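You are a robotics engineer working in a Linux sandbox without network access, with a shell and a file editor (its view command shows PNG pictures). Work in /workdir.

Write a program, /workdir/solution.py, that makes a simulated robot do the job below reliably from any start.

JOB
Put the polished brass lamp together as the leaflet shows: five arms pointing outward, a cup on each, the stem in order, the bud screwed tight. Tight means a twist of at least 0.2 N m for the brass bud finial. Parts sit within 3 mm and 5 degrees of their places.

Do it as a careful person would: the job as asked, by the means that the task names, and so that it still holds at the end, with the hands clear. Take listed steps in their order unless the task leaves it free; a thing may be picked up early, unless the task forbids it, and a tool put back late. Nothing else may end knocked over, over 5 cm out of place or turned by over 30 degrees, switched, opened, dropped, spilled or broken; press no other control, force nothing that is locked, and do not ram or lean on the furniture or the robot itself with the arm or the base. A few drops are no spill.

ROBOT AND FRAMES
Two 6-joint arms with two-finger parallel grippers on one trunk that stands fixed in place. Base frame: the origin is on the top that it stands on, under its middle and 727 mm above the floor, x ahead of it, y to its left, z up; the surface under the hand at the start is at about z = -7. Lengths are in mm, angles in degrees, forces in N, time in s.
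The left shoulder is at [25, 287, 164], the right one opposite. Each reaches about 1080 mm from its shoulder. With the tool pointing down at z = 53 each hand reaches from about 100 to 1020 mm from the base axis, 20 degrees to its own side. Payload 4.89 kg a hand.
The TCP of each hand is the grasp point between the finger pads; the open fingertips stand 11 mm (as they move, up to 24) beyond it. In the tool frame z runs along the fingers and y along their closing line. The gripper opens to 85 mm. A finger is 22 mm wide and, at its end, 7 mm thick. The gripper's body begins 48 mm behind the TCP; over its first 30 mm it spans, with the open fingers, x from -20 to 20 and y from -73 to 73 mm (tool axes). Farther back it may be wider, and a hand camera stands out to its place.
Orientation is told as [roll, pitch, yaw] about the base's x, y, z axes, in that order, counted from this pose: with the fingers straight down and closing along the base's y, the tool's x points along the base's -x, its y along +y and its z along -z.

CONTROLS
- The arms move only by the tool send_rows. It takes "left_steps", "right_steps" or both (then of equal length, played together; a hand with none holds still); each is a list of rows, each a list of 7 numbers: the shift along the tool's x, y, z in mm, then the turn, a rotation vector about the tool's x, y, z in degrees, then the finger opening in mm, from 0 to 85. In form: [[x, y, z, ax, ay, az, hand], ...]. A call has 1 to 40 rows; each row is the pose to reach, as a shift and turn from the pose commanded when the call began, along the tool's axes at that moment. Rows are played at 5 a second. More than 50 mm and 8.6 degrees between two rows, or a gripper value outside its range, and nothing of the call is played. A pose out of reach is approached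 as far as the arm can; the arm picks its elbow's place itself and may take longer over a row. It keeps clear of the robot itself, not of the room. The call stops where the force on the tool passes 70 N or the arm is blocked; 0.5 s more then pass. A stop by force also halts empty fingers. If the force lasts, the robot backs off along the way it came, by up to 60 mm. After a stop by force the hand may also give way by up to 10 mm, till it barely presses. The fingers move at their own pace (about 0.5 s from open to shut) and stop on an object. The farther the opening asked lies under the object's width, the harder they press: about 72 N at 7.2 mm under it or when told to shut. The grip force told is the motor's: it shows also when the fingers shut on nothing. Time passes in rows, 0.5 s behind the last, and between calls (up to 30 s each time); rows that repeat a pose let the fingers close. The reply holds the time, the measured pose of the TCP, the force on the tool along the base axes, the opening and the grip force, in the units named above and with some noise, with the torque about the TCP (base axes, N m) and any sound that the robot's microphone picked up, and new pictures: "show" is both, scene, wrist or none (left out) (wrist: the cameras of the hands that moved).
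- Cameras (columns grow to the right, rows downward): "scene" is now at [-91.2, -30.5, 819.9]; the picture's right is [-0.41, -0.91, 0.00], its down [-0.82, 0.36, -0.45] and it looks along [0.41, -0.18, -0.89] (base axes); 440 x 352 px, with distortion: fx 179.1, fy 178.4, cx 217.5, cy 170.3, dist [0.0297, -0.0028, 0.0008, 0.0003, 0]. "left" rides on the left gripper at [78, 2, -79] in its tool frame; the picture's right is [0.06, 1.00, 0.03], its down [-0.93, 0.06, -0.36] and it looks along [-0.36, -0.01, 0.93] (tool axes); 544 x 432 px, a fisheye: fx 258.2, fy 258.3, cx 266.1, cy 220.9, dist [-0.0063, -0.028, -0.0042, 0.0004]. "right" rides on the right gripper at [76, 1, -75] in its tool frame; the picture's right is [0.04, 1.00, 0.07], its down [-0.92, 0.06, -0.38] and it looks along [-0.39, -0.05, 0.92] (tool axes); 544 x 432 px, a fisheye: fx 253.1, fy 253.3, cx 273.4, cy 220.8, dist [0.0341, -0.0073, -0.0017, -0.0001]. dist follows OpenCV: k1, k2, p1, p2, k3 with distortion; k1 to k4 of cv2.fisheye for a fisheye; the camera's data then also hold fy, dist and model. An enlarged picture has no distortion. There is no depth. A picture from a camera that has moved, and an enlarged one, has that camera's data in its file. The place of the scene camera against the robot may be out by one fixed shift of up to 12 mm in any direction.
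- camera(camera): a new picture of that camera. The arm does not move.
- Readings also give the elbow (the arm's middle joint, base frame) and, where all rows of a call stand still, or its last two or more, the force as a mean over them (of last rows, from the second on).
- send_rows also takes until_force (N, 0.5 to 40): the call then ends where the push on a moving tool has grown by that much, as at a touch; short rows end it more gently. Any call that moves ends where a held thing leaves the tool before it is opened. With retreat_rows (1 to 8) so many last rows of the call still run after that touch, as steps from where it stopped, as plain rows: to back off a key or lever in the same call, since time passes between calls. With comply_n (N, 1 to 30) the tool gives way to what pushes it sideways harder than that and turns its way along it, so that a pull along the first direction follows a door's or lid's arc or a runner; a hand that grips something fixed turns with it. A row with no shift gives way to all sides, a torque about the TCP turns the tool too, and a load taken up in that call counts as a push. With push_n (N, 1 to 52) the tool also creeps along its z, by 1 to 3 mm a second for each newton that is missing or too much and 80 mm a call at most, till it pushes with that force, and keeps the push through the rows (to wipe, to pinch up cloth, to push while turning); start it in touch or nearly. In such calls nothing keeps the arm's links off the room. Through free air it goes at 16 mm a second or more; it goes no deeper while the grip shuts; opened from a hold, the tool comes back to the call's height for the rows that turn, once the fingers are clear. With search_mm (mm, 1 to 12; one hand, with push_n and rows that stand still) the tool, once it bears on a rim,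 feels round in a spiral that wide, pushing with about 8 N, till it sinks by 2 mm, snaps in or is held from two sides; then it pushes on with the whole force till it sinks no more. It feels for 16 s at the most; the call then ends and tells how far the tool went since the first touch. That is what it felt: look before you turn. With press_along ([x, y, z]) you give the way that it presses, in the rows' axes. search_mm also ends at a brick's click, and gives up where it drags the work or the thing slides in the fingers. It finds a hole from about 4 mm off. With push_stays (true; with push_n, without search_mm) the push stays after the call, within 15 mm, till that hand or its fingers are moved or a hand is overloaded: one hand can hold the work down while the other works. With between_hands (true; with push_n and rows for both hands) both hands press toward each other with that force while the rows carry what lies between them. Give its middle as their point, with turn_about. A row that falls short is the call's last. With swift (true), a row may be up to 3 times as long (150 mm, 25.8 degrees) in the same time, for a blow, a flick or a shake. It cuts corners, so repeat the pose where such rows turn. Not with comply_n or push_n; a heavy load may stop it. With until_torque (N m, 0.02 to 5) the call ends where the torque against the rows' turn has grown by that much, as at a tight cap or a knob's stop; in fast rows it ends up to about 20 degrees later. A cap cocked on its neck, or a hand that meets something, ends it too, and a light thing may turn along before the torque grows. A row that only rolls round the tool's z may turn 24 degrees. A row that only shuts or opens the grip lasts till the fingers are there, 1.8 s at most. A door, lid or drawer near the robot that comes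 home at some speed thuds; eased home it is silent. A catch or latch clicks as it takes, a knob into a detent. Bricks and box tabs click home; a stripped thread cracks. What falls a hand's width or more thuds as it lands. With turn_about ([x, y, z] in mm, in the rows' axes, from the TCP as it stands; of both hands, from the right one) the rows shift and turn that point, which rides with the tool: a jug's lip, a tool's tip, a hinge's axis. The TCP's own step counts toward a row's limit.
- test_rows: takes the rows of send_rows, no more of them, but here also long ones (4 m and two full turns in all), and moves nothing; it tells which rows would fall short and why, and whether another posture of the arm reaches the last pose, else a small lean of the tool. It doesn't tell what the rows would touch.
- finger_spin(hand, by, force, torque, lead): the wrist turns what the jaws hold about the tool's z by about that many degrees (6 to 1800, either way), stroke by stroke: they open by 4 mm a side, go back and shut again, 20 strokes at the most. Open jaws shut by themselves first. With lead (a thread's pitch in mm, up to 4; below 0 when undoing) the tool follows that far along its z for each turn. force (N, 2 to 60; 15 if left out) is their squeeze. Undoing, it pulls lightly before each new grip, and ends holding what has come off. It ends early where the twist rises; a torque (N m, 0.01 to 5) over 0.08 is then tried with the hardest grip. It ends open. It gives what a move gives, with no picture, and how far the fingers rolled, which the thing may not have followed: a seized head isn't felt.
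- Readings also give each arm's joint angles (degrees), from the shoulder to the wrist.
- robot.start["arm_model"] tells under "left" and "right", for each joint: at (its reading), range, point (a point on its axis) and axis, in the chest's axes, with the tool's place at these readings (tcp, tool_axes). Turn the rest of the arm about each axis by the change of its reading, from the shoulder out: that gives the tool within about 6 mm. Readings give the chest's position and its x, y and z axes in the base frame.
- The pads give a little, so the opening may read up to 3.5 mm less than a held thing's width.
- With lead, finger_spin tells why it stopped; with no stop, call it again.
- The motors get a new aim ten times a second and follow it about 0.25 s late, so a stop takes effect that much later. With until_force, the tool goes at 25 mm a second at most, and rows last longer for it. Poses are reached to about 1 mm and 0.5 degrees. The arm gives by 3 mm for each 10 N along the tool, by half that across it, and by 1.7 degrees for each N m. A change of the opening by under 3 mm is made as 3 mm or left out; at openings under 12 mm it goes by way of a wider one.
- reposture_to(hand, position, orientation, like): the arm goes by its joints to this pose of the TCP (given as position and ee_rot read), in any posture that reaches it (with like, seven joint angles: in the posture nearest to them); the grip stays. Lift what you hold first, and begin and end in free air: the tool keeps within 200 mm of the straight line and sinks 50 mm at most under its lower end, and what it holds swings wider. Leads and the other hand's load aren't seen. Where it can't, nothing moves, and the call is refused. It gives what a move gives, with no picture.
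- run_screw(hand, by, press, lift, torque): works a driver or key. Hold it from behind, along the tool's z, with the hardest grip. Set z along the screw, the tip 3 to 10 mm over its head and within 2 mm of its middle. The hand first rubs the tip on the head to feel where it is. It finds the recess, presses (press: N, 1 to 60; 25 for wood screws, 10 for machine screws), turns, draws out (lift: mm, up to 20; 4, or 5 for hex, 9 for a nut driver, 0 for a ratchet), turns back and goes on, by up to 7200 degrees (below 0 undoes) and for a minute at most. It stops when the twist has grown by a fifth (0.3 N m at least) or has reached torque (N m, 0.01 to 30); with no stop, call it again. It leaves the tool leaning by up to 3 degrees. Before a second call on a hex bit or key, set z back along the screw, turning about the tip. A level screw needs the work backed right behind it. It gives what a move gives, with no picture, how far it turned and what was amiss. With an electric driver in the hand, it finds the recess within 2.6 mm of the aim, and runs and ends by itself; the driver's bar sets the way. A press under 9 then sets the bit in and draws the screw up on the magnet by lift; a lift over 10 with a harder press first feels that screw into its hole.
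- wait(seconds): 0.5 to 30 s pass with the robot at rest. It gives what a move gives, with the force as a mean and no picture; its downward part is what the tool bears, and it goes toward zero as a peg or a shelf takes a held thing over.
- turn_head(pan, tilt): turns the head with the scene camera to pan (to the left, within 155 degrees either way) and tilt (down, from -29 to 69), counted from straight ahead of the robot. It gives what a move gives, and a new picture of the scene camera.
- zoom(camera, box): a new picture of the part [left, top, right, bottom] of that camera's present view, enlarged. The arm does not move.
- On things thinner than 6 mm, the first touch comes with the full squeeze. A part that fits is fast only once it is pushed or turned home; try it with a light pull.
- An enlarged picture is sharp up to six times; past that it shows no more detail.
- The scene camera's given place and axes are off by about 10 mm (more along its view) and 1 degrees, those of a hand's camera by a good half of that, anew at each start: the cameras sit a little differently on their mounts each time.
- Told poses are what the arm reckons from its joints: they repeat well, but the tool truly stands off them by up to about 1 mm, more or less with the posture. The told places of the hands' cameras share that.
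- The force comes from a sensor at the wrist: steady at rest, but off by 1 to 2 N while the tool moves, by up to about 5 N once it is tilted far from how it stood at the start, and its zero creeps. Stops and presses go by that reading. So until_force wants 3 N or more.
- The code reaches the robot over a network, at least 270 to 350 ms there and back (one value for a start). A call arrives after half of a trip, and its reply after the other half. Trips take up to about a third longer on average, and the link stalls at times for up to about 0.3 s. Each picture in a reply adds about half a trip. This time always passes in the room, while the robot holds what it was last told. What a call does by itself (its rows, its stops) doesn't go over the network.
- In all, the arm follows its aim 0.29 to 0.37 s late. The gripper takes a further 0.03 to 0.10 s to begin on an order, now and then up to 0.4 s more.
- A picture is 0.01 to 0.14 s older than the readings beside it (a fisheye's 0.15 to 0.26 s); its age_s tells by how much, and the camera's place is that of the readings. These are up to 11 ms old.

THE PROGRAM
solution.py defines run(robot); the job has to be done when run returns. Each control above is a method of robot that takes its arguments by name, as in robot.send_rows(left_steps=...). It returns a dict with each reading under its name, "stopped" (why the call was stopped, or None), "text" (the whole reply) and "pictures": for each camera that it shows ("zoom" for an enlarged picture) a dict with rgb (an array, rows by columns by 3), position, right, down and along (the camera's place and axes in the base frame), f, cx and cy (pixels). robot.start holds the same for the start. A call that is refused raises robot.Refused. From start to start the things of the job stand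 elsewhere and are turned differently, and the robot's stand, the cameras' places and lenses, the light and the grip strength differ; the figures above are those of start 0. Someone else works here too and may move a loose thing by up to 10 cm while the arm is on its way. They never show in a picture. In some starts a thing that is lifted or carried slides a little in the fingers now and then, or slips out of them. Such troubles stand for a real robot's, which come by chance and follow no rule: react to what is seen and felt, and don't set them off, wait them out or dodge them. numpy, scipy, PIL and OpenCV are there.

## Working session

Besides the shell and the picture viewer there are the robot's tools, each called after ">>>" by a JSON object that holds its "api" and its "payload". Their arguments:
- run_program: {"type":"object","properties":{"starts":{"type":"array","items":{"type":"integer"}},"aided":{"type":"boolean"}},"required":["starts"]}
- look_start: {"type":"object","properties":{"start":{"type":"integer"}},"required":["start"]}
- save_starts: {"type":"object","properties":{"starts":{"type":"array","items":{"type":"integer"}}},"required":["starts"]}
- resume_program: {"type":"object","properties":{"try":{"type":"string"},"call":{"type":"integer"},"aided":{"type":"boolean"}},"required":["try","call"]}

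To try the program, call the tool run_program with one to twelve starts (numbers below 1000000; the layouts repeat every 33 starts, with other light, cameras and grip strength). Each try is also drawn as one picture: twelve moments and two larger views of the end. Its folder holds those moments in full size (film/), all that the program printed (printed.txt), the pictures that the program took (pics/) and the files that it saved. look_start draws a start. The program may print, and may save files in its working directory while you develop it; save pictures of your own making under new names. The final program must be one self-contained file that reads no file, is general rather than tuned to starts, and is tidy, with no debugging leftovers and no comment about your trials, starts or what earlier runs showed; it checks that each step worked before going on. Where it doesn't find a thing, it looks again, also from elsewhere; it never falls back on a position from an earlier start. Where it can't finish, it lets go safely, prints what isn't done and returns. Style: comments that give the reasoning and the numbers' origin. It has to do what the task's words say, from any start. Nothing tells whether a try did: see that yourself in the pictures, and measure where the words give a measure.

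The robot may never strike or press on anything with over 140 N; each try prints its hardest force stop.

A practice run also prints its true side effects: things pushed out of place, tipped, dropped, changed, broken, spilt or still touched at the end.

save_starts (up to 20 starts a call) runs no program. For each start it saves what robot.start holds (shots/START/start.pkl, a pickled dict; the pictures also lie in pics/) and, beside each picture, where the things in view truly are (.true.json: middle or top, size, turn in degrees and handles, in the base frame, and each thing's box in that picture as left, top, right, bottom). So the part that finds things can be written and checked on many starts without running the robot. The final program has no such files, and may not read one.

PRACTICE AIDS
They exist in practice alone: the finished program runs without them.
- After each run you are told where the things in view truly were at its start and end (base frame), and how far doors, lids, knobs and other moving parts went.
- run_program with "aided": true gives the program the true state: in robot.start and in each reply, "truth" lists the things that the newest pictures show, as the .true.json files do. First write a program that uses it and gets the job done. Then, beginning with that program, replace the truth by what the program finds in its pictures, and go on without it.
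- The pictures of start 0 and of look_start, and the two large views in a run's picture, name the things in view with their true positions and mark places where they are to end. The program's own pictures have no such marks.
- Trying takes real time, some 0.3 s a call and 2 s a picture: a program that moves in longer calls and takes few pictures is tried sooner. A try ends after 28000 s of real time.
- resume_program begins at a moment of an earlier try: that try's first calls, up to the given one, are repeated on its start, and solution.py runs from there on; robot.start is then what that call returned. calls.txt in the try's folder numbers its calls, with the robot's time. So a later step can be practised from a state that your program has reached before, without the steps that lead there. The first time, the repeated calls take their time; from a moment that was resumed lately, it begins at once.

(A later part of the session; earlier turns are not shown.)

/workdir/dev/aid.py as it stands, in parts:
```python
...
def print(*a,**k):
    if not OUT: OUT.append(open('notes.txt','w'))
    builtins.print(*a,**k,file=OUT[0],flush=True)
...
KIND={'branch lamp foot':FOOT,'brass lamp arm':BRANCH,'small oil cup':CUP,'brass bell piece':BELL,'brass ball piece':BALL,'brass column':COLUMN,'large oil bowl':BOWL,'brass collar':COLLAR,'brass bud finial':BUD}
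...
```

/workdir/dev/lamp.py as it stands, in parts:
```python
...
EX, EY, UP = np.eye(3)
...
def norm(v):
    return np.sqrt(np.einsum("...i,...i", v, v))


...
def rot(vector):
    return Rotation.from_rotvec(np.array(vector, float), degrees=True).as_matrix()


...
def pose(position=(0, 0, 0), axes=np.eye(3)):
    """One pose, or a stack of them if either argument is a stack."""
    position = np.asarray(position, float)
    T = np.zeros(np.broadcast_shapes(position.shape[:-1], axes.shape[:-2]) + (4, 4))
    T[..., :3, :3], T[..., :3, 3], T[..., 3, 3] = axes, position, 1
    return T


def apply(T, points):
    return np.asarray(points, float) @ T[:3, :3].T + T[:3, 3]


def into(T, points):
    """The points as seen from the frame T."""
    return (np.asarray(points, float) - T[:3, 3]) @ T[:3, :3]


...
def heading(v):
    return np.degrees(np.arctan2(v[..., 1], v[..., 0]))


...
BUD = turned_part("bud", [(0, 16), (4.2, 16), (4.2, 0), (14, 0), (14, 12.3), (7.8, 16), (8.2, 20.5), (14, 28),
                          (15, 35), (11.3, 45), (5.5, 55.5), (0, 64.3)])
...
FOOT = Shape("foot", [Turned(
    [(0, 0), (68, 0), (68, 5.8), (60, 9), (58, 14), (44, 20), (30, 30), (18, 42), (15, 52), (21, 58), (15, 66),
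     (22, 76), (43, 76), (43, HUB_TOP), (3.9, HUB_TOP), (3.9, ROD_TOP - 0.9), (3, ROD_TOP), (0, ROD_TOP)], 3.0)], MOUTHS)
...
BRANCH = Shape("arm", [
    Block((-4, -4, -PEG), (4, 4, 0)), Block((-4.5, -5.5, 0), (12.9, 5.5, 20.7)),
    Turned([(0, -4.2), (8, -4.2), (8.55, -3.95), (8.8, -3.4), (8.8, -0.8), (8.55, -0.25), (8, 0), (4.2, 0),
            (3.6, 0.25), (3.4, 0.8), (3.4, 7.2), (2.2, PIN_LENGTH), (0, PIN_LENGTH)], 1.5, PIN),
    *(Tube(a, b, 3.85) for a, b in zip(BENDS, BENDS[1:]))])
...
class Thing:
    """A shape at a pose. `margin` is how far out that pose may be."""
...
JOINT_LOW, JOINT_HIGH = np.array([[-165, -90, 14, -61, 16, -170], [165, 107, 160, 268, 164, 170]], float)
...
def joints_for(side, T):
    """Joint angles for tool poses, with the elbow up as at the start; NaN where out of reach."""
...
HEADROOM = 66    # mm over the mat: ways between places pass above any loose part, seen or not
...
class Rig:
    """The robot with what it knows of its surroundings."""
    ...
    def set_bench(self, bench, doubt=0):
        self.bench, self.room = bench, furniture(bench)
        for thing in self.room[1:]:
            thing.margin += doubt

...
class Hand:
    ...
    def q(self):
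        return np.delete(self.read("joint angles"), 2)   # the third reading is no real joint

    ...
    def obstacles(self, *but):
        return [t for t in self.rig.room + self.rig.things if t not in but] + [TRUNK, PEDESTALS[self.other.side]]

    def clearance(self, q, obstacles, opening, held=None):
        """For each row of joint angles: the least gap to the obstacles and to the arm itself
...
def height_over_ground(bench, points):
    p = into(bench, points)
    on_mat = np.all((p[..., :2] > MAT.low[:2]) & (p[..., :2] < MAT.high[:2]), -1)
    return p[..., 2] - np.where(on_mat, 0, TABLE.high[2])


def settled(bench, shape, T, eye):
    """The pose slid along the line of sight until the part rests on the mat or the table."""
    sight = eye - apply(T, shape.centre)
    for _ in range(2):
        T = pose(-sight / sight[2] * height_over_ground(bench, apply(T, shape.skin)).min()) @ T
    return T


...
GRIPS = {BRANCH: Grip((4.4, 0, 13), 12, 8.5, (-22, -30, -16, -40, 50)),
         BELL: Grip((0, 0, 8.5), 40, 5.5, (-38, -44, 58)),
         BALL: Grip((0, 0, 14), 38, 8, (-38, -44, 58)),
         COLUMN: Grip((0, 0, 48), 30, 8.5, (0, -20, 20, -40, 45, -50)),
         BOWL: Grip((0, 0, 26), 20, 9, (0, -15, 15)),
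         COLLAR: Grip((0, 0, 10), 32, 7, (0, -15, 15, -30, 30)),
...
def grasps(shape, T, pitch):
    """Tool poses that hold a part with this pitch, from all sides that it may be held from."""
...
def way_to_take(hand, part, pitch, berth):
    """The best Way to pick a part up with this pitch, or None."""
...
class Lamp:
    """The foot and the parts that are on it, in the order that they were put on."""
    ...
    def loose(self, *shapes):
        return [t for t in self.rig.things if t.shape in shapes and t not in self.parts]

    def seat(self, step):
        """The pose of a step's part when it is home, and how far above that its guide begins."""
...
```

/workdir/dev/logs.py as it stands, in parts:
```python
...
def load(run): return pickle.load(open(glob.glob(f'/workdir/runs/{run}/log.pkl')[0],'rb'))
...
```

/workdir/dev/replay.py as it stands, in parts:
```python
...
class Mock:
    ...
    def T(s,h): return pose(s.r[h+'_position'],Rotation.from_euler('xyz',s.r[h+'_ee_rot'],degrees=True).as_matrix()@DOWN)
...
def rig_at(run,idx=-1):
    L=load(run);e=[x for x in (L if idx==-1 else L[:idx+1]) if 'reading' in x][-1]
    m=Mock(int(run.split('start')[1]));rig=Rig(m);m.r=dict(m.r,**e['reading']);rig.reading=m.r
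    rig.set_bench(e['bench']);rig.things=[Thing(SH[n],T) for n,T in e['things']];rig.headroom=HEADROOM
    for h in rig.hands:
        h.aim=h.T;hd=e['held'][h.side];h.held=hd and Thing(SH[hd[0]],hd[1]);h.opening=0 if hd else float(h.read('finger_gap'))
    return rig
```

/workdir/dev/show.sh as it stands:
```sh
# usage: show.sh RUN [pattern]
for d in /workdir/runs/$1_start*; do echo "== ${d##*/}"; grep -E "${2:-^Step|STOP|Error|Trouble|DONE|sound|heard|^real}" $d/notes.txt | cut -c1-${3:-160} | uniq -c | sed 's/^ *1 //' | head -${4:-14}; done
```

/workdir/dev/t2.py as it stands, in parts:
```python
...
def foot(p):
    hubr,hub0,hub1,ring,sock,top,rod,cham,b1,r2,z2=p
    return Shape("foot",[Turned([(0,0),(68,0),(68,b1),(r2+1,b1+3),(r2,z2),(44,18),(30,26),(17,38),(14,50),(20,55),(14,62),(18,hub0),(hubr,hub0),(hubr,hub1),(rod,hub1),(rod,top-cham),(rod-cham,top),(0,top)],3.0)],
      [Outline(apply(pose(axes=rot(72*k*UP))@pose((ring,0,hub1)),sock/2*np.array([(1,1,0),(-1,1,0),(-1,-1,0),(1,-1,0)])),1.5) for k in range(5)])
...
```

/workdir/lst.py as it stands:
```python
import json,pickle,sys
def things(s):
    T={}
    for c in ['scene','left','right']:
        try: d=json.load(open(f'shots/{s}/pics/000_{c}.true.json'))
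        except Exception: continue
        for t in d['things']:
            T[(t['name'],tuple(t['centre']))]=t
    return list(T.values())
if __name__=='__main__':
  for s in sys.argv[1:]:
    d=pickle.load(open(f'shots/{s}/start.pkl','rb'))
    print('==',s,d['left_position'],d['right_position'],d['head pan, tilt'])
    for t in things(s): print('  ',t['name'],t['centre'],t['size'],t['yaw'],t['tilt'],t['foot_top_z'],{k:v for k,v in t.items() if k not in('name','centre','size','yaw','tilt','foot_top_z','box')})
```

>>> {"api": "run_program", "payload": {"starts": [2,3,14,20,6,11], "aided": true}}

```text
start 2: the program ran to its end; ended at 966 s after 389 calls; force stops 0; side effects: none; picture: runs/016_start2/film.png
truly, at the start (base frame, mm): branch lamp foot middle [325.0, -5.0, 142.0], turned -80.0 degrees; brass lamp arm middle [192.0, 223.0, 45.0], turned 92.0 degrees; brass lamp arm middle [248.0, 225.0, 45.0], turned 92.0 degrees; brass lamp arm middle [304.0, 227.0, 45.0], turned 92.0 degrees; brass lamp arm middle [360.0, 230.0, 45.0], turned 92.0 degrees; brass lamp arm middle [415.0, 232.0, 45.0], turned 92.0 degrees; small oil cup middle [75.0, 297.0, 12.0], turned 157.0 degrees; small oil cup middle [193.0, -368.0, 21.0], turned 28.0 degrees; small oil cup middle [326.0, 403.0, 21.0], turned 21.0 degrees; small oil cup middle [412.0, 386.0, 21.0], turned 26.0 degrees; small oil cup middle [285.0, 304.0, 21.0], turned -112.0 degrees; brass bell piece middle [355.0, 140.0, 21.0], turned 52.0 degrees; brass ball piece middle [206.0, 98.0, 22.0], turned 131.0 degrees; brass column middle [317.0, -259.0, 34.0], turned 131.0 degrees; large oil bowl middle [420.0, -350.0, 25.0], turned -98.0 degrees; brass collar middle [197.0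, 1.0, 16.0], turned -13.0 degrees
truly, at the end (base frame, mm): branch lamp foot middle [325.0, -6.0, 142.0], turned -80.0 degrees; brass lamp arm middle [315.0, -74.0, 110.0], turned -98.0 degrees; brass lamp arm middle [256.0, -17.0, 110.0], turned -170.0 degrees; brass lamp arm middle [293.0, 56.0, 110.0], turned 118.0 degrees; brass lamp arm middle [374.0, 44.0, 110.0], turned 46.0 degrees; brass lamp arm middle [387.0, -36.0, 110.0], turned -26.0 degrees; small oil cup middle [221.0, -24.0, 137.0], turned 75.0 degrees; small oil cup middle [276.0, 88.0, 137.0], turned 50.0 degrees; small oil cup middle [310.0, -110.0, 137.0], turned 74.0 degrees; small oil cup middle [399.0, 70.0, 137.0], turned -125.0 degrees; brass bell piece middle [325.0, -6.0, 119.0], turned 171.0 degrees; brass ball piece middle [325.0, -6.0, 146.0], turned -39.0 degrees; brass column middle [325.0, -5.0, 186.0], turned 166.0 degrees; large oil bowl middle [325.0, -6.0, 229.0], turned -39.0 degrees; brass collar middle [325.0, -6.0, 254.0], turned 165.0 degrees; brass bud finial middle [325.0, -6.0, 294.0], turned -98.0 degrees

start 3: the program ran to its end; ended at 858 s after 346 calls; force stops 0; side effects: none; picture: runs/016_start3/film.png
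truly, at the start (base frame, mm): branch lamp foot middle [314.0, -148.0, 136.0], turned 17.0 degrees; brass lamp arm middle [159.0, 101.0, 40.0], turned 97.0 degrees; brass lamp arm middle [214.0, 108.0, 40.0], turned 97.0 degrees; brass lamp arm middle [270.0, 115.0, 40.0], turned 97.0 degrees; brass lamp arm middle [326.0, 122.0, 40.0], turned 97.0 degrees; brass lamp arm middle [381.0, 129.0, 40.0], turned 97.0 degrees; small oil cup middle [55.0, 187.0, 7.0], turned -37.0 degrees; small oil cup middle [253.0, 284.0, 16.0], turned 54.0 degrees; small oil cup middle [416.0, -48.0, 16.0], turned 131.0 degrees; small oil cup middle [346.0, 282.0, 16.0], turned -107.0 degrees; small oil cup middle [310.0, -15.0, 16.0], turned -4.0 degrees; brass bell piece middle [174.0, -384.0, 14.0], turned -29.0 degrees; brass ball piece middle [166.0, -63.0, 17.0], turned -98.0 degrees; brass column middle [325.0, -396.0, 29.0], turned 50.0 degrees; large oil bowl middle [455.0, -473.0, 20.0], turned -178.0 degrees; brass collar middle [181.0, -145.0, 11.0], turned -83.0 degrees
truly, at the end (base frame, mm): branch lamp foot middle [314.0, -148.0, 136.0], turned 16.0 degrees; brass lamp arm middle [334.0, -215.0, 104.0], turned -74.0 degrees; brass lamp arm middle [257.0, -188.0, 104.0], turned -146.0 degrees; brass lamp arm middle [259.0, -106.0, 104.0], turned 142.0 degrees; brass lamp arm middle [338.0, -83.0, 104.0], turned 70.0 degrees; brass lamp arm middle [384.0, -150.0, 104.0], turned -2.0 degrees; small oil cup middle [230.0, -83.0, 131.0], turned 177.0 degrees; small oil cup middle [226.0, -208.0, 131.0], turned 103.0 degrees; small oil cup middle [419.0, -152.0, 131.0], turned 119.0 degrees; small oil cup middle [350.0, -48.0, 131.0], turned -178.0 degrees; small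 oil cup middle [345.0, -250.0, 131.0], turned -101.0 degrees; brass bell piece middle [314.0, -148.0, 114.0], turned -62.0 degrees; brass ball piece middle [314.0, -148.0, 141.0], turned 57.0 degrees; large oil bowl middle [314.0, -148.0, 223.0], turned -131.0 degrees; brass collar middle [314.0, -148.0, 248.0], turned -96.0 degrees; brass bud finial middle [314.0, -148.0, 288.0], turned -167.0 degrees

start 14: the program ran to its end; ended at 919 s after 388 calls; force stops 0; side effects: none; picture: runs/016_start14/film.png
truly, at the start (base frame, mm): branch lamp foot middle [359.0, -160.0, 139.0], turned -74.0 degrees; brass lamp arm middle [220.0, 62.0, 43.0], turned 98.0 degrees; brass lamp arm middle [276.0, 70.0, 43.0], turned 98.0 degrees; brass lamp arm middle [331.0, 77.0, 43.0], turned 98.0 degrees; brass lamp arm middle [387.0, 85.0, 43.0], turned 98.0 degrees; brass lamp arm middle [442.0, 93.0, 43.0], turned 98.0 degrees; small oil cup middle [104.0, 146.0, 10.0], turned -121.0 degrees; small oil cup middle [149.0, 76.0, 12.0], turned -153.0 degrees; small oil cup middle [317.0, 187.0, 19.0], turned -9.0 degrees; small oil cup middle [381.0, 204.0, 19.0], turned 8.0 degrees; small oil cup middle [450.0, -75.0, 19.0], turned -36.0 degrees; brass bell piece middle [198.0, -447.0, 10.0], turned -147.0 degrees; brass ball piece middle [442.0, 237.0, 20.0], turned -12.0 degrees; brass column middle [371.0, -471.0, 32.0], turned 134.0 degrees; large oil bowl middle [242.0, -330.0, 23.0], turned 65.0 degrees; brass collar middle [369.0, -55.0, 14.0], turned -23.0 degrees
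truly, at the end (base frame, mm): branch lamp foot middle [359.0, -160.0, 139.0], turned -74.0 degrees; brass lamp arm middle [357.0, -229.0, 107.0], turned -92.0 degrees; brass lamp arm middle [292.0, -179.0, 107.0], turned -164.0 degrees; brass lamp arm middle [320.0, -102.0, 107.0], turned 124.0 degrees; brass lamp arm middle [401.0, -104.0, 107.0], turned 52.0 degrees; brass lamp arm middle [424.0, -183.0, 107.0], turned -20.0 degrees; small oil cup middle [299.0, -72.0, 134.0], turned -154.0 degrees; small oil cup middle [357.0, -265.0, 134.0], turned -172.0 degrees; small oil cup middle [424.0, -75.0, 134.0], turned -173.0 degrees; small oil cup middle [458.0, -195.0, 134.0], turned 61.0 degrees; small oil cup middle [258.0, -190.0, 134.0], turned 89.0 degrees; brass bell piece middle [359.0, -160.0, 116.0], turned -88.0 degrees; brass ball piece middle [359.0, -159.0, 143.0], turned -102.0 degrees; brass column middle [359.0, -160.0, 183.0], turned -172.0 degrees; large oil bowl middle [359.0, -159.0, 226.0], turned -170.0 degrees; brass collar middle [359.0, -159.0, 251.0], turned -42.0 degrees

start 20: the program ran to its end; ended at 447 s after 208 calls; force stops 0; side effects: none; picture: runs/016_start20/film.png
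truly, at the start (base frame, mm): branch lamp foot middle [310.0, -53.0, 138.0], turned 50.0 degrees; brass lamp arm middle [218.0, 194.0, 43.0], turned 89.0 degrees; brass lamp arm middle [274.0, 193.0, 43.0], turned 89.0 degrees; brass lamp arm middle [330.0, 191.0, 43.0], turned 89.0 degrees; brass lamp arm middle [386.0, 190.0, 43.0], turned 89.0 degrees; brass lamp arm middle [442.0, 188.0, 43.0], turned 89.0 degrees; small oil cup middle [207.0, 396.0, 12.0], turned -68.0 degrees; small oil cup middle [274.0, 103.0, 18.0], turned -118.0 degrees; small oil cup middle [311.0, 281.0, 18.0], turned 129.0 degrees; small oil cup middle [418.0, 348.0, 18.0], turned 100.0 degrees; small oil cup middle [330.0, 362.0, 18.0], turned 169.0 degrees; brass bell piece middle [204.0, -383.0, 18.0], turned -9.0 degrees; brass ball piece middle [488.0, -110.0, 12.0], turned 144.0 degrees; brass column middle [121.0, -253.0, 11.0], turned -91.0 degrees; large oil bowl middle [372.0, -403.0, 22.0], turned 40.0 degrees; brass collar middle [377.0, -268.0, 13.0], turned 134.0 degrees
truly, at the end (base frame, mm): branch lamp foot middle [310.0, -53.0, 138.0], turned 50.0 degrees; brass lamp arm middle [363.0, -97.0, 107.0], turned -40.0 degrees; brass lamp arm middle [284.0, -117.0, 107.0], turned -112.0 degrees; brass lamp arm middle [240.0, -48.0, 107.0], turned 176.0 degrees; brass lamp arm middle [292.0, 15.0, 107.0], turned 104.0 degrees; brass lamp arm middle [368.0, -15.0, 107.0], turned 32.0 degrees; small oil cup middle [207.0, 396.0, 12.0], turned -68.0 degrees; small oil cup middle [274.0, 103.0, 18.0], turned -118.0 degrees; small oil cup middle [311.0, 281.0, 18.0], turned 129.0 degrees; small oil cup middle [418.0, 348.0, 18.0], turned 100.0 degrees; small oil cup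 middle [330.0, 362.0, 18.0], turned 169.0 degrees; brass bell piece middle [309.0, -53.0, 116.0], turned -109.0 degrees; brass ball piece middle [309.0, -52.0, 143.0], turned 170.0 degrees; large oil bowl middle [310.0, -52.0, 226.0], turned 96.0 degrees; brass collar middle [310.0, -52.0, 251.0], turned 166.0 degrees; brass bud finial middle [286.0, -258.0, 20.0], turned -172.0 degrees

start 6: the program ran to its end; ended at 138 s after 65 calls; force stops 0; side effects: none; picture: runs/016_start6/film.png
truly, at the start (base frame, mm): branch lamp foot middle [263.0, 510.0, 135.0], turned 79.0 degrees; brass lamp arm middle [311.0, 766.0, 39.0], turned 76.0 degrees; brass lamp arm middle [365.0, 752.0, 39.0], turned 76.0 degrees; brass lamp arm middle [419.0, 738.0, 39.0], turned 76.0 degrees; brass lamp arm middle [473.0, 725.0, 39.0], turned 76.0 degrees; brass lamp arm middle [528.0, 711.0, 39.0], turned 76.0 degrees; small oil cup middle [170.0, 883.0, 6.0], turned 113.0 degrees; small oil cup middle [412.0, 879.0, 15.0], turned -2.0 degrees; small oil cup middle [173.0, 275.0, 15.0], turned -76.0 degrees; small oil cup middle [500.0, 921.0, 8.0], turned 144.0 degrees; small oil cup middle [568.0, 839.0, 15.0], turned -72.0 degrees; brass bell piece middle [271.0, 675.0, 15.0], turned -129.0 degrees; brass ball piece middle [549.0, 555.0, 7.0], turned 60.0 degrees; brass column middle [244.0, 138.0, 28.0], turned -130.0 degrees; large oil bowl middle [357.0, 173.0, 19.0], turned -1.0 degrees; brass collar middle [262.0, 168.0, 10.0], turned 150.0 degrees
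truly, at the end (base frame, mm): branch lamp foot middle [263.0, 510.0, 135.0], turned 79.0 degrees; brass lamp arm middle [311.0, 766.0, 38.0], turned 76.0 degrees; brass lamp arm middle [365.0, 752.0, 38.0], turned 76.0 degrees; brass lamp arm middle [296.0, 571.0, 103.0], turned 61.0 degrees; brass lamp arm middle [474.0, 725.0, 38.0], turned 76.0 degrees; brass lamp arm middle [331.0, 497.0, 103.0], turned -11.0 degrees; small oil cup middle [170.0, 883.0, 6.0], turned 113.0 degrees; small oil cup middle [412.0, 879.0, 15.0], turned -2.0 degrees; small oil cup middle [173.0, 275.0, 15.0], turned -76.0 degrees; small oil cup middle [500.0, 921.0, 8.0], turned 144.0 degrees; small oil cup middle [568.0, 839.0, 15.0], turned -72.0 degrees; brass bell piece middle [271.0, 675.0, 15.0], turned -129.0 degrees; brass ball piece middle [549.0, 555.0, 7.0], turned 60.0 degrees; brass column middle [244.0, 138.0, 28.0], turned -130.0 degrees; large oil bowl middle [357.0, 173.0, 19.0], turned -1.0 degrees; brass collar middle [262.0, 168.0, 10.0], turned 150.0 degrees

start 11: the program ran to its end; ended at 1061 s after 641 calls; force stops 0; side effects: lamp arm1 is still touched; picture: runs/016_start11/film.png
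truly, at the start (base frame, mm): branch lamp foot middle [483.0, 484.0, 140.0], turned -130.0 degrees; brass lamp arm middle [456.0, 658.0, 44.0], turned 60.0 degrees; brass lamp arm middle [504.0, 630.0, 44.0], turned 60.0 degrees; brass lamp arm middle [552.0, 602.0, 44.0], turned 60.0 degrees; brass lamp arm middle [601.0, 574.0, 44.0], turned 60.0 degrees; brass lamp arm middle [649.0, 546.0, 44.0], turned 60.0 degrees; small oil cup middle [341.0, 827.0, 10.0], turned -40.0 degrees; small oil cup middle [592.0, 753.0, 19.0], turned 33.0 degrees; small oil cup middle [730.0, 673.0, 19.0], turned 157.0 degrees; small oil cup middle [239.0, 239.0, 19.0], turned 141.0 degrees; small oil cup middle [579.0, 698.0, 19.0], turned 5.0 degrees; brass bell piece middle [390.0, 592.0, 19.0], turned 82.0 degrees; brass ball piece middle [590.0, 440.0, 20.0], turned -85.0 degrees; brass column middle [327.0, 154.0, 32.0], turned -61.0 degrees; large oil bowl middle [416.0, 95.0, 23.0], turned 172.0 degrees; brass collar middle [285.0, 415.0, 14.0], turned 167.0 degrees
truly, at the end (base frame, mm): branch lamp foot middle [485.0, 492.0, 140.0], turned -129.0 degrees; brass lamp arm middle [459.0, 666.0, 43.0], turned 60.0 degrees; brass lamp arm middle [426.0, 525.0, 138.0], turned 142.0 degrees; brass lamp arm middle [556.0, 609.0, 43.0], turned 60.0 degrees; brass lamp arm middle [510.0, 556.0, 108.0], turned 69.0 degrees; brass lamp arm middle [554.0, 488.0, 108.0], turned -3.0 degrees; small oil cup middle [341.0, 827.0, 10.0], turned -40.0 degrees; small oil cup middle [595.0, 761.0, 19.0], turned 33.0 degrees; small oil cup middle [733.0, 679.0, 19.0], turned 156.0 degrees; small oil cup middle [241.0, 248.0, 19.0], turned 141.0 degrees; small oil cup middle [582.0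, 706.0, 19.0], turned 5.0 degrees; brass bell piece middle [393.0, 601.0, 19.0], turned 82.0 degrees; brass ball piece middle [592.0, 447.0, 20.0], turned -85.0 degrees; brass column middle [329.0, 161.0, 32.0], turned -62.0 degrees; large oil bowl middle [418.0, 101.0, 23.0], turned 172.0 degrees; brass collar middle [287.0, 425.0, 14.0], turned 167.0 degrees
```

```bash
cd /workdir && sh dev/show.sh 016; grep -h spin runs/016_start{2,3,14}/notes.txt | cut -c1-330; grep -h " feel " runs/016_start*/notes.txt | awk '{print $4,$5}' | sort | uniq | sed 's/short=//; s/ stop=False//' | tr '\n' ' '
```

```text
== 016_start11
      4 Step 1: the arm does not go down to its seat.
      6 Step 3: the arm does not go down to its seat.
    Lamp(rig,foot).build();print('DONE')
    raise Trouble(f"the {self.STEPS[step].name} could not be put on")
<run_path>.Trouble: the arm could not be put on
real 1443.0108036994934 cpu 40.95185438
== 016_start14
   STOP finger_spin the twist at the wrist rose to the torque asked for
DONE
real 1047.7168099880219 cpu 63.329448122
== 016_start2
Step 4: the fingers met something over the arm.
   STOP finger_spin the twist at the wrist rose to the torque asked for
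Step 12: the fingers shut to 0 mm, which is not the cup's width.
Step 12: the cup is no longer where it was seen.
DONE
real 1103.4761164188385 cpu 90.932057902
== 016_start20
      6 Step 11: the bud cannot be got at.
    Lamp(rig,foot).build();print('DONE')
    raise Trouble(f"the {self.STEPS[step].name} could not be put on")
<run_path>.Trouble: the bud could not be put on
real 446.77461433410645 cpu 50.281714203
== 016_start3
   STOP finger_spin the twist at the wrist rose to the torque asked for
DONE
real 985.130921125412 cpu 66.865642747
== 016_start6
      6 Step 3: the arm cannot be got at.
    Lamp(rig,foot).build();print('DONE')
    raise Trouble(f"the {self.STEPS[step].name} could not be put on")
<run_path>.Trouble: the arm could not be put on
real 255.65398597717285 cpu 123.83211861
175 665s spin z=317 text=['fingers rolled: 1190.0', 'strokes: 7']
176 733s spin z=314 text=['fingers rolled: 900.0', 'strokes: 6']
   STOP finger_spin the twist at the wrist rose to the torque asked for
177 757s spin z=314 text=['fingers rolled: 78.0', 'strokes: 3']
153 575s spin z=311 text=['fingers rolled: 1160.0', 'strokes: 7']
154 643s spin z=308 text=['fingers rolled: 900.0', 'strokes: 6']
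   STOP finger_spin the twist at the wrist rose to the torque asked for
155 668s spin z=308 text=['fingers rolled: 127.0', 'strokes: 3']
165 626s spin z=313 text=['fingers rolled: 1120.0', 'strokes: 7']
166 689s spin z=311 text=['fingers rolled: 910.0', 'strokes: 6']
   STOP finger_spin the twist at the wrist rose to the torque asked for
167 714s spin z=310 text=['fingers rolled: 126.0', 'strokes: 3']
-0.00998 -0.0202 -0.0328 -0.072 -0.0736 -0.0746 -0.1 -0.113 -0.125 -0.129 -0.146 -0.149 -0.17 -0.2 -0.208 -0.226 -0.246 -0.296 -0.333 -0.349 -0.364 -0.367 -0.369 -0.428 -0.435 -0.465 -0.483 -0.523 -0.541 -0.553 -0.564 -0.585 -0.758 -9.27 0.00497 0.0141 0.0165 0.0181 0.0259 0.0284 0.0401 0.0566 0.0681 0.0757 0.0937 0.1 0.126 0.152 0.153 0.162 0.174 0.176 0.177 0.189 0.205 0.224 0.246 0.259 0.263 0.299 0.303 0.312 0.314 0.324 0.327 0.346 0.352 0.373 0.39 0.401 0.432 0.452 0.479 0.49 0.508 0.517 0.661 0.746 0.814 0.936 0.984 1.36 stop=True 1.57 stop=True 1.67 stop=True 2.21 stop=True 9.37 
```

```bash
cd /workdir && grep -v -E "glint|final|recognise| foot |branch|whole" runs/016_start11/notes.txt | sed -n '1,4p;19,44p' | cut -c1-170
```

```text
0 7s spot T=[487.5 488.0 0.2 t0.0 h0.0] share=0.86
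5 27s calibrated side=left T=[483.7 484.5 6.1 t0.0 h-3.9] mount=[-1.7 -3.6 -7.1 t0.2 h-0.2] share=0.844
6 27s bench T=[551.4 601.9 6.1 t0.0 h-30.0] braid=0.641
55 63s pick side=left part=arm T=[635.0 519.8 68.7 t156.4 h60.3] out=[0.00 0.00 75.00] cost=265
70 158s peck height=5.91 entry=17 offset=[0.45 0.67 0.00] F=[-0.90 -0.50 1.60] at=[-0.00 -0.31]
71 163s peck height=4.81 entry=17 offset=[-0.07 0.38 0.00] F=[-0.40 0.00 0.90] at=[-0.08 -0.22]
72 168s peck height=5.31 entry=17 offset=[-0.07 0.38 0.00] F=[-0.10 -0.10 1.50] at=[-0.08 -0.12]
73 173s peck height=4.91 entry=17 offset=[-0.07 0.38 0.00] F=[-0.80 -1.10 1.20] at=[-0.28 0.08]
74 178s peck height=4.61 entry=17 offset=[-0.43 -0.11 0.00] F=[-0.60 -0.50 1.40] at=[-0.12 0.27]
75 182s peck height=5.51 entry=17 offset=[-0.43 -0.11 0.00] F=[-0.40 0.80 1.30] at=[0.18 0.47]
76 187s peck height=5.31 entry=17 offset=[-0.70 0.43 0.00] F=[-0.40 0.00 0.30] at=[0.14 0.03]
Step 1: the arm does not go down to its seat.
77 192s feel short=0.401 stop=False F=[-0.10 -1.30 -0.50]
78 193s held best=arm [512.0 482.3 149.1 t0.4 h-3.9] moved=[-0.49 -0.23 -0.07] turn=[-0.15 0.10 0.09] share=0.578 gap=[12.00]
79 193s lamp best=foot [482.0 484.7 6.0 t0.0 h-3.6] moved=[-1.53 0.24 -0.02] share=0.856 n=397
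80 199s peck height=4.03 entry=17 offset=[0.00 0.00 0.00] F=[0.40 0.70 -0.70] at=[0.22 -0.01]
81 204s peck height=6.74 entry=17 offset=[0.30 0.52 0.00] F=[1.70 0.00 0.00] at=[0.32 -0.03]
82 209s peck height=7.63 entry=17 offset=[0.90 0.52 0.00] F=[0.00 -0.30 0.60] at=[-0.08 -0.03]
83 214s peck height=6.34 entry=17 offset=[0.90 0.52 0.00] F=[0.40 0.60 0.30] at=[-0.38 -0.33]
84 218s peck height=5.94 entry=17 offset=[0.90 0.52 0.00] F=[0.20 0.10 0.00] at=[-0.58 -0.33]
85 223s peck height=6.24 entry=17 offset=[0.90 0.52 0.00] F=[0.00 -0.10 -0.20] at=[-0.58 -0.13]
86 228s peck height=6.74 entry=17 offset=[0.90 0.52 0.00] F=[-0.80 -0.40 1.00] at=[-0.28 0.07]
87 233s peck height=6.14 entry=17 offset=[0.36 0.25 0.00] F=[0.60 0.00 0.40] at=[0.06 0.54]
88 238s peck height=6.14 entry=17 offset=[0.36 0.25 0.00] F=[0.00 0.30 0.60] at=[-0.14 0.34]
89 243s peck height=6.54 entry=17 offset=[0.36 0.25 0.00] F=[-0.80 0.20 0.50] at=[0.16 0.44]
90 248s peck height=5.14 entry=17 offset=[-0.22 0.40 0.00] F=[-0.40 0.50 0.30] at=[0.54 -0.00]
91 252s peck height=5.44 entry=17 offset=[-0.22 0.40 0.00] F=[-0.60 -0.10 0.30] at=[0.64 0.30]
92 257s peck height=5.04 entry=17 offset=[-0.22 0.40 0.00] F=[-0.10 0.30 1.00] at=[0.54 -0.00]
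93 262s peck height=5.24 entry=17 offset=[-0.22 0.40 0.00] F=[0.80 0.70 0.20] at=[0.64 -0.20]
94 267s peck height=5.83 entry=17 offset=[0.23 0.79 0.00] F=[0.10 -0.10 0.50] at=[-0.01 -0.10]
```

```bash
cd /workdir && cat > dev/t20.py <<'E'
from replay import *
rig=rig_at('016_start20')
bud=[t for t in rig.things if t.shape is BUD][0];foot=rig.things[0]
print(into(rig.bench,bud.centre),bud.axis,height_over_ground(rig.bench,apply(bud.T,GRIPS[BUD].point)))
h=rig.hands[1]
for p in (-45,45,55):
    P=grasps(BUD,bud.T,p);q=joints_for(h.side,P);ok=~np.isnan(q[:,0])
    print(p,np.flatnonzero(ok),h.clearance(q[ok],rig.room[:1],42)[0].round(1),h.clearance(q[ok],h.obstacles(bud,rig.room[0]),42)[0].round(1))
rig=rig_at('016_start6');foot=rig.things[0]
L=Lamp(rig,foot);L.parts=[t for t in rig.things if t.shape is BRANCH and t.T[2,3]>80]
h=rig.hands[0]
for step in (2,3,4):
  goal=L.seat(step)[0]
  for p in GRIPS[BRANCH].pitches:
    P=grasps(BRANCH,goal,p);q=joints_for('left',P)
    print(step,p,[(w:=way_to_take(h,b,p,3)) and round(w.cost) for b in L.loose(BRANCH)],q.round(),'' if np.isnan(q[0,0]) else h.clearance(q,h.obstacles(),21)[0])
e=load('016_start2');e=[x for x in e if x['tag']=='pick'][3];print(joints_for(e['side'],e['T']))
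E
python3 dev/t20.py; grep -n -E "pick|held|lamp|placed|Step" runs/016_start11/notes.txt | cut -c1-150 | head -30
```

```text
[ -29.89 -453.11   14.71] [-0.14  0.99  0.03] 14.871910598352724
-45 [ 0  1  2  3  8  9 10 11 12 13 14 15 16 17 18 19 20 21 22 23] [-72.5 -69.7 -82.3 -77.  -39.3 -39.9 -18.2  -2.4   4.6  -2.4  -5.7  -9.9 -17.2 -27.9 -47.1 -70.5 -83.5 -86.2 -77.9 -81.6] [-43.8 -42.2 -47.2 -48.3 -39.3 -39.9 -18.2 -22.6 -44.3 -51.6 -46.9 -39.4 -44.4 -18.1 -15.4 -17.4  -6.6   1.1 -24.  -43.6]
45 [ 0  1  2  3  4  5  6  7  8  9 10 11 12 13 14 15 16 21 22 23] [   4.6   -2.4   -5.7   -9.9  -17.2  -27.9  -47.1  -70.5  -83.5  -86.2  -77.9  -81.6  -72.5  -69.7  -82.3  -80.7 -114.7   -9.9   -5.7   -2.4] [ -44.3  -51.6  -46.9  -39.4  -44.4  -18.1  -15.4  -17.4  -21.2  -19.8  -24.   -43.6  -43.8  -42.2  -47.2  -80.7 -114.7    9.2   -0.2  -22.6]
55 [ 0  1  2  3  4  5  6  7  8  9 10 11 12 13 14 15 20 21 22 23] [  5.   -2.1  -5.6  -9.8 -16.4 -25.5 -47.5 -79.8 -83.  -83.6 -84.4 -78.  -71.1 -64.2 -73.7 -71.7 -16.4  -9.8  -5.6  -2.1] [-20.5 -31.  -26.6 -34.1 -29.9  -6.7 -16.4 -22.6 -22.6 -14.8 -29.1 -60.6 -70.4 -61.7 -56.3 -63.5  16.3  22.6  11.3  -8.7]
2 -22 [None, None, 78] [[ -96.  -47.  147.   83.   77. -145.]] [-2.44]
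2 -30 [None, None, 85] [[-102.  -42.  147.   78.   75. -153.]] [-34.32]
2 -16 [None, None, 73] [[ -91.  -49.  148.   87.   79. -139.]] [2.4]
2 -40 [None, None, 96] [[-107.  -34.  146.   74.   74. -160.]] [-58.16]
2 50 [None, 41, 50] [[-111.  -25.  145.   72.   73.   15.]] [-67.47]
3 -22 [None, None, 78] [[nan nan nan nan nan nan]] 
3 -30 [None, None, 85] [[nan nan nan nan nan nan]] 
3 -16 [None, None, 73] [[nan nan nan nan nan nan]] 
3 -40 [None, None, 96] [[nan nan nan nan nan nan]] 
3 50 [None, 41, 50] [[nan nan nan nan nan nan]] 
4 -22 [None, None, 78] [[-28. -43. 153. 118. 111.  68.]] [2.]
4 -30 [None, None, 85] [[-18. -38. 154. 122. 119.  78.]] [1.6]
4 -16 [None, None, 73] [[-35. -46. 153. 114. 104.  61.]] [2.4]
4 -40 [None, None, 96] [[ -7. -30. 154. 124. 130.  90.]] [1.2]
4 50 [None, 41, 50] [[  1. -22. 154. 123. 139. -78.]] [1.2]
[ -4.47 -36.72 159.62 121.85  64.35 -92.25]
56:55 63s pick side=left part=arm T=[635.0 519.8 68.7 t156.4 h60.3] out=[0.00 0.00 75.00] cost=265
60:59 108s held best=arm [513.5 483.1 148.9 t0.8 h-4.5] moved=[0.01 -0.31 0.21] turn=[-0.38 -0.48 0.61] share=0.574 gap=[12.00]
61:60 108s lamp best=foot [483.5 484.4 6.0 t0.0 h-3.8] moved=[-0.19 -0.03 -0.07] share=0.856 n=386
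78:Step 1: the arm does not go down to its seat.
80:78 193s held best=arm [512.0 482.3 149.1 t0.4 h-3.9] moved=[-0.49 -0.23 -0.07] turn=[-0.15 0.10 0.09] share=0.578 gap=[12.00]
81:79 193s lamp best=foot [482.0 484.7 6.0 t0.0 h-3.6] moved=[-1.53 0.24 -0.02] share=0.856 n=397
98:Step 1: the arm does not go down to its seat.
100:97 278s held best=arm [511.7 482.6 149.5 t0.4 h-3.8] moved=[0.05 0.14 -0.05] turn=[-0.04 -0.02 0.10] share=0.571 gap=[12.00]
101:98 278s lamp best=foot [481.4 485.1 6.0 t0.0 h-3.3] moved=[-0.55 0.44 -0.01] share=0.867 n=395
118:Step 1: the arm does not go down to its seat.
120:116 364s held best=arm [511.1 483.2 149.0 t0.1 h-3.2] moved=[0.27 -0.06 0.16] turn=[0.11 -0.12 0.01] share=0.573 gap=[12.00]
121:117 364s lamp best=foot [481.9 484.8 5.9 t0.0 h-3.2] moved=[0.54 -0.26 -0.09] share=0.853 n=392
138:Step 1: the arm does not go down to its seat.
140:135 449s held best=arm [510.9 482.7 149.1 t0.2 h-3.4] moved=[-0.23 -0.31 0.18] turn=[-0.01 0.01 -0.05] share=0.581 gap=[12.00]
141:136 449s lamp best=foot [482.2 484.5 5.9 t0.0 h-3.0] moved=[0.28 -0.37 0.02] share=0.859 n=392
154:149 514s placed best=arm [511.8 482.9 104.6 t1.4 h-3.3] moved=[-0.34 0.01 0.73] share=0.706 n=160
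155:150 514s pick side=left part=arm T=[586.1 548.4 68.9 t155.9 h59.9] out=[0.00 0.00 75.00] cost=276
159:154 536s held best=arm [492.1 511.9 148.7 t1.0 h68.8] moved=[-0.14 -0.12 0.98] turn=[-0.04 -0.72 0.01] share=0.637 gap=[12.00]
160:155 536s lamp best=foot [481.8 484.0 5.9 t0.0 h-2.8] moved=[-0.42 -0.46 -0.04] share=0.85 n=369
162:157 546s placed best=arm [492.2 512.3 104.0 t1.4 h69.0] moved=[-0.22 0.26 0.14] share=0.668 n=158
163:158 546s pick side=left part=arm T=[489.7 606.4 68.4 t147.6 h59.3] out=[23.19 42.30 75.98] cost=426
167:162 564s held best=arm [458.1 502.5 147.3 t0.4 h140.7] moved=[0.32 0.37 0.27] turn=[0.19 0.28 0.48] share=0.686 gap=[12.00]
168:163 564s lamp best=foot [482.1 484.0 5.9 t0.0 h-2.4] moved=[0.27 0.02 -0.00] share=0.0868 n=338
185:Step 3: the arm does not go down to its seat.
187:181 648s held best=arm [458.5 502.5 149.5 t0.1 h141.0] moved=[-0.13 -0.31 -0.17] turn=[-0.03 -0.11 0.22] share=0.751 gap=[12.00]
188:182 648s lamp best=foot [482.2 483.9 5.9 t0.0 h-2.8] moved=[0.40 -0.12 0.00] share=0.0897 n=350
205:Step 3: the arm does not go down to its seat.
207:200 730s held best=arm [458.4 502.5 148.7 t0.1 h140.8] moved=[0.23 -0.29 0.30] turn=[0.07 -0.08 0.05] share=0.758 gap=[12.00]
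208:201 730s lamp best=foot [482.6 483.8 5.9 t0.0 h-2.5] moved=[0.78 -0.23 0.01] share=0.0976 n=346
225:Step 3: the arm does not go down to its seat.
```

```bash
cd /workdir && cat > dev/t20.py <<'E'
from replay import *
rig=rig_at('016_start6');foot=rig.things[0]
print([j['range'] for j in rig.robot.start['arm_model']['left']['joints']] if 'joints' in rig.robot.start['arm_model']['left'] else rig.robot.start['arm_model']['left'])
L=Lamp(rig,foot);L.parts=[t for t in rig.things if t.shape is BRANCH and t.T[2,3]>80]
h=rig.hands[0]
lamp.JOINT_LOW[5]=-180;lamp.JOINT_HIGH[5]=180
for b in L.loose(BRANCH):
  for p in (-22,-40,40,50):
    P=grasps(BRANCH,b.T,p);q=joints_for('left',P)
    print(p,q.round(),[(t.shape.name,c) for t in h.obstacles(b) if (c:=round(float(h.clearance(q,[t],24)[0][0]),1))<8])
E
python3 dev/t20.py; grep -E "calibrated| foot " runs/016_start6/notes.txt | cut -c1-120
```

```text
{'at': [-88.82, -5.11, 0.0, 95.86, 90.74, 90.01, -88.77], 'range': [[-170.0, 170.0], [-95.0, 112.0], [0.0, 0.0], [2.0, 164.0], [-66.0, 273.0], [-170.0, 170.0], [-175.0, 175.0]], 'point': [[60.0, 420.0, 0.0], [198.0, 417.2, 0.0], [198.0, 417.2, 0.0], [66.2, 382.0, 423.3], [74.3, 773.9, 418.2], [201.3, 771.3, 418.2], [203.3, 871.2, 318.2]], 'axis': [[0.0, 0.0, -1.0], [-0.9998, 0.0206, 0.0], [0.0, 0.0, 0.0], [-0.9998, 0.0206, 0.0], [0.9998, -0.0206, 0.0], [0.0206, 0.9998, -0.0002], [0.0002, 0.0002, 1.0]], 'slides': [False, False, False, False, False, False, False], 'tcp': [203.3, 871.2, 176.1], 'tool_axes': [[-1.0, -0.0009, 0.0002], [-0.0009, 1.0, -0.0002], [-0.0002, -0.0002, -1.0]]}
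-22 [[ -73.   12.  118.  105.   89. -177.]] [('rack', 2.0), ('foot', 6.7)]
-40 [[ -74.   23.  106.   86.   88. -178.]] [('rack', 1.4), ('foot', 6.7)]
40 [[-74.  23. 106.  86.  88.   2.]] [('rack', 1.4), ('foot', 6.7)]
50 [[-74.  30. 100.  76.  88.   1.]] [('rack', 1.5), ('foot', 4.5)]
-22 [[ -66.   14.  115.  105.   86. -171.]] [('rack', 1.8)]
-40 [[ -68.   25.  103.   86.   84. -173.]] [('rack', 1.1)]
40 [[-68.  25. 103.  86.  84.   7.]] [('rack', 1.1)]
50 [[-68.  31.  97.  75.  83.   5.]] [('rack', 1.2)]
-22 [[ -55.   21.  106.  103.   81. -160.]] [('rack', 2.0)]
-40 [[ -57.   31.   94.   83.   77. -166.]] [('rack', 1.4)]
40 [[-57.  31.  94.  83.  77.  14.]] [('rack', 1.4)]
50 [[-58.  37.  87.  72.  76.  11.]] [('rack', 1.5)]
1 10s foot T=[261.0 515.9 1.8 t0.0 h0.0] share=0.903
2 14s foot T=[259.0 510.2 -2.1 t0.0 h0.0] share=0.853
3 18s foot T=[257.3 510.3 0.9 t0.0 h0.0] share=0.923
4 23s foot T=[263.0 516.2 1.5 t0.0 h0.0] share=0.901
5 23s calibrated side=left T=[262.3 511.0 1.5 t0.0 h-10.8] mount=[-3.1 4.0 -0.3 t0.4 h-0.2] share=0.843
```

```bash
cd /workdir && cat >> dev/replay.py <<'E'
from lst import things as true_things
def rig_true(n):
    m=Mock(n);rig=Rig(m);truth=true_things(n)
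    if isinstance(truth,dict): truth=truth['things']
    C=np.array([a['centre'] for a in truth if 'arm' in a['name']]);d=C[-1]-C[0]
    z0=[t for t in truth if 'foot' in t['name']][0]['foot_top_z'][0]
    rig.set_bench(pose([*C.mean(0)[:2],z0],rot(heading(d)*UP)));rig.headroom=HEADROOM
    for t in truth:
        s=KIND.get(t['name'])
        if s is None: continue
        R=rot((t['yaw']-18*(s is FOOT))*UP)
        if s is BRANCH: R=rig.bench[:3,:3]@rot(90*UP)@rot(t['tilt']*EY)
        elif t['tilt']>3: R=R@rot(t['tilt']*EX)
        T=pose(t['centre'],R)@pose(-s.centre)
        if s not in(BRANCH,FOOT): T=settled(rig.bench,s,T,T[:3,3]+1e5*UP)
        rig.things.append(Thing(s,T))
    rig.foot=[t for t in rig.things if t.shape is FOOT][0]
    return rig
E
cat > dev/t20.py <<'E'
from replay import *
for n in range(33):
    try: rig=rig_true(n)
    except Exception as e: print(n,'no truth',e);continue
    p=rig.foot.T[:3,3]
    print(n,p[:2].round(),'sh',[int(norm((p-h.shoulder.T[:3,3])[:2])) for h in rig.hands],'yaw',int(heading(rig.bench[:,0])),'b',into(rig.bench,p)[:2].round(),'near',int(min(norm((t.centre-p)[:2]) for t in rig.things if t is not rig.foot)),len(rig.things),end=' | ' if n%2==0 else '\n')
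E
python3 dev/t20.py
```

```text
0 [ 312. -113.] sh [589, 397] yaw 0 b [  13. -182.] near 140 16 | 1 [235. -19.] sh [472, 437] yaw 8 b [-108. -243.] near 133 16
2 [325.  -5.] sh [500, 492] yaw 2 b [  12. -233.] near 128 16 | 3 [ 314. -148.] sh [622, 372] yaw 7 b [  11. -266.] near 133 16
4 [222. -45.] sh [492, 408] yaw 4 b [ -89. -181.] near 182 16 | 5 [251. -73.] sh [528, 396] yaw 8 b [ -54. -247.] near 142 16
6 [263. 510.] sh [222, 951] yaw -14 b [ -95. -260.] near 165 16 | 7 [ 244. -145.] sh [594, 330] yaw -5 b [ -93. -254.] near 147 16
8 [357. -38.] sh [545, 483] yaw 11 b [  21. -160.] near 149 16 | 9 [361. -29.] sh [540, 493] yaw -4 b [   9. -213.] near 108 16
10 [314. -47.] sh [531, 451] yaw 2 b [   4. -198.] near 149 16 | 11 [483. 484.] sh [427, 998] yaw -30 b [  -1. -137.] near 115 16
12 [214. -69.] sh [512, 383] yaw -7 b [-133. -237.] near 161 16 | 13 [288.  57.] sh [428, 528] yaw -8 b [ -43. -253.] near 152 16
14 [ 359. -160.] sh [652, 396] yaw 7 b [  -5. -239.] near 105 16 | 15 [ 299. -200.] sh [664, 324] yaw -1 b [ -16. -281.] near 164 16
16 [312. -58.] sh [540, 441] yaw 12 b [  -5. -171.] near 171 16 | 17 [212. -35.] sh [479, 413] yaw 3 b [ -91. -185.] near 181 16
18 [ 313. -112.] sh [589, 398] yaw -3 b [  -2. -268.] near 128 16 | 19 [336. -97.] sh [586, 424] yaw 8 b [ -13. -225.] near 167 16
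20 [310. -53.] sh [535, 444] yaw -1 b [ -13. -245.] near 160 16 | 21 [167.  18.] sh [415, 450] yaw 6 b [-122. -158.] near 158 16
22 [247. -57.] sh [512, 408] yaw 11 b [ -13. -203.] near 151 16 | 23 [293.  82.] sh [410, 553] yaw -7 b [ -25. -230.] near 115 16
24 [211. -56.] sh [499, 394] yaw 3 b [-128. -164.] near 130 16 | 25 [337. -51.] sh [546, 461] yaw 11 b [  20. -187.] near 188 16
26 [ 296. -141.] sh [608, 365] yaw 14 b [ -44. -270.] near 178 16 | 27 [347. -36.] sh [538, 479] yaw 4 b [  -2. -210.] near 121 16
28 [341.  19.] sh [489, 521] yaw 1 b [  13. -215.] near 151 16 | 29 [330.   3.] sh [496, 501] yaw 1 b [ -12. -238.] near 115 16
30 [ 224. -141.] sh [584, 323] yaw 6 b [ -93. -214.] near 140 16 | 31 [ 316. -115.] sh [593, 398] yaw 10 b [ -31. -243.] near 190 16
32 [ 342. -131.] sh [618, 403] yaw 11 b [  20. -276.] near 129 16 | 
```

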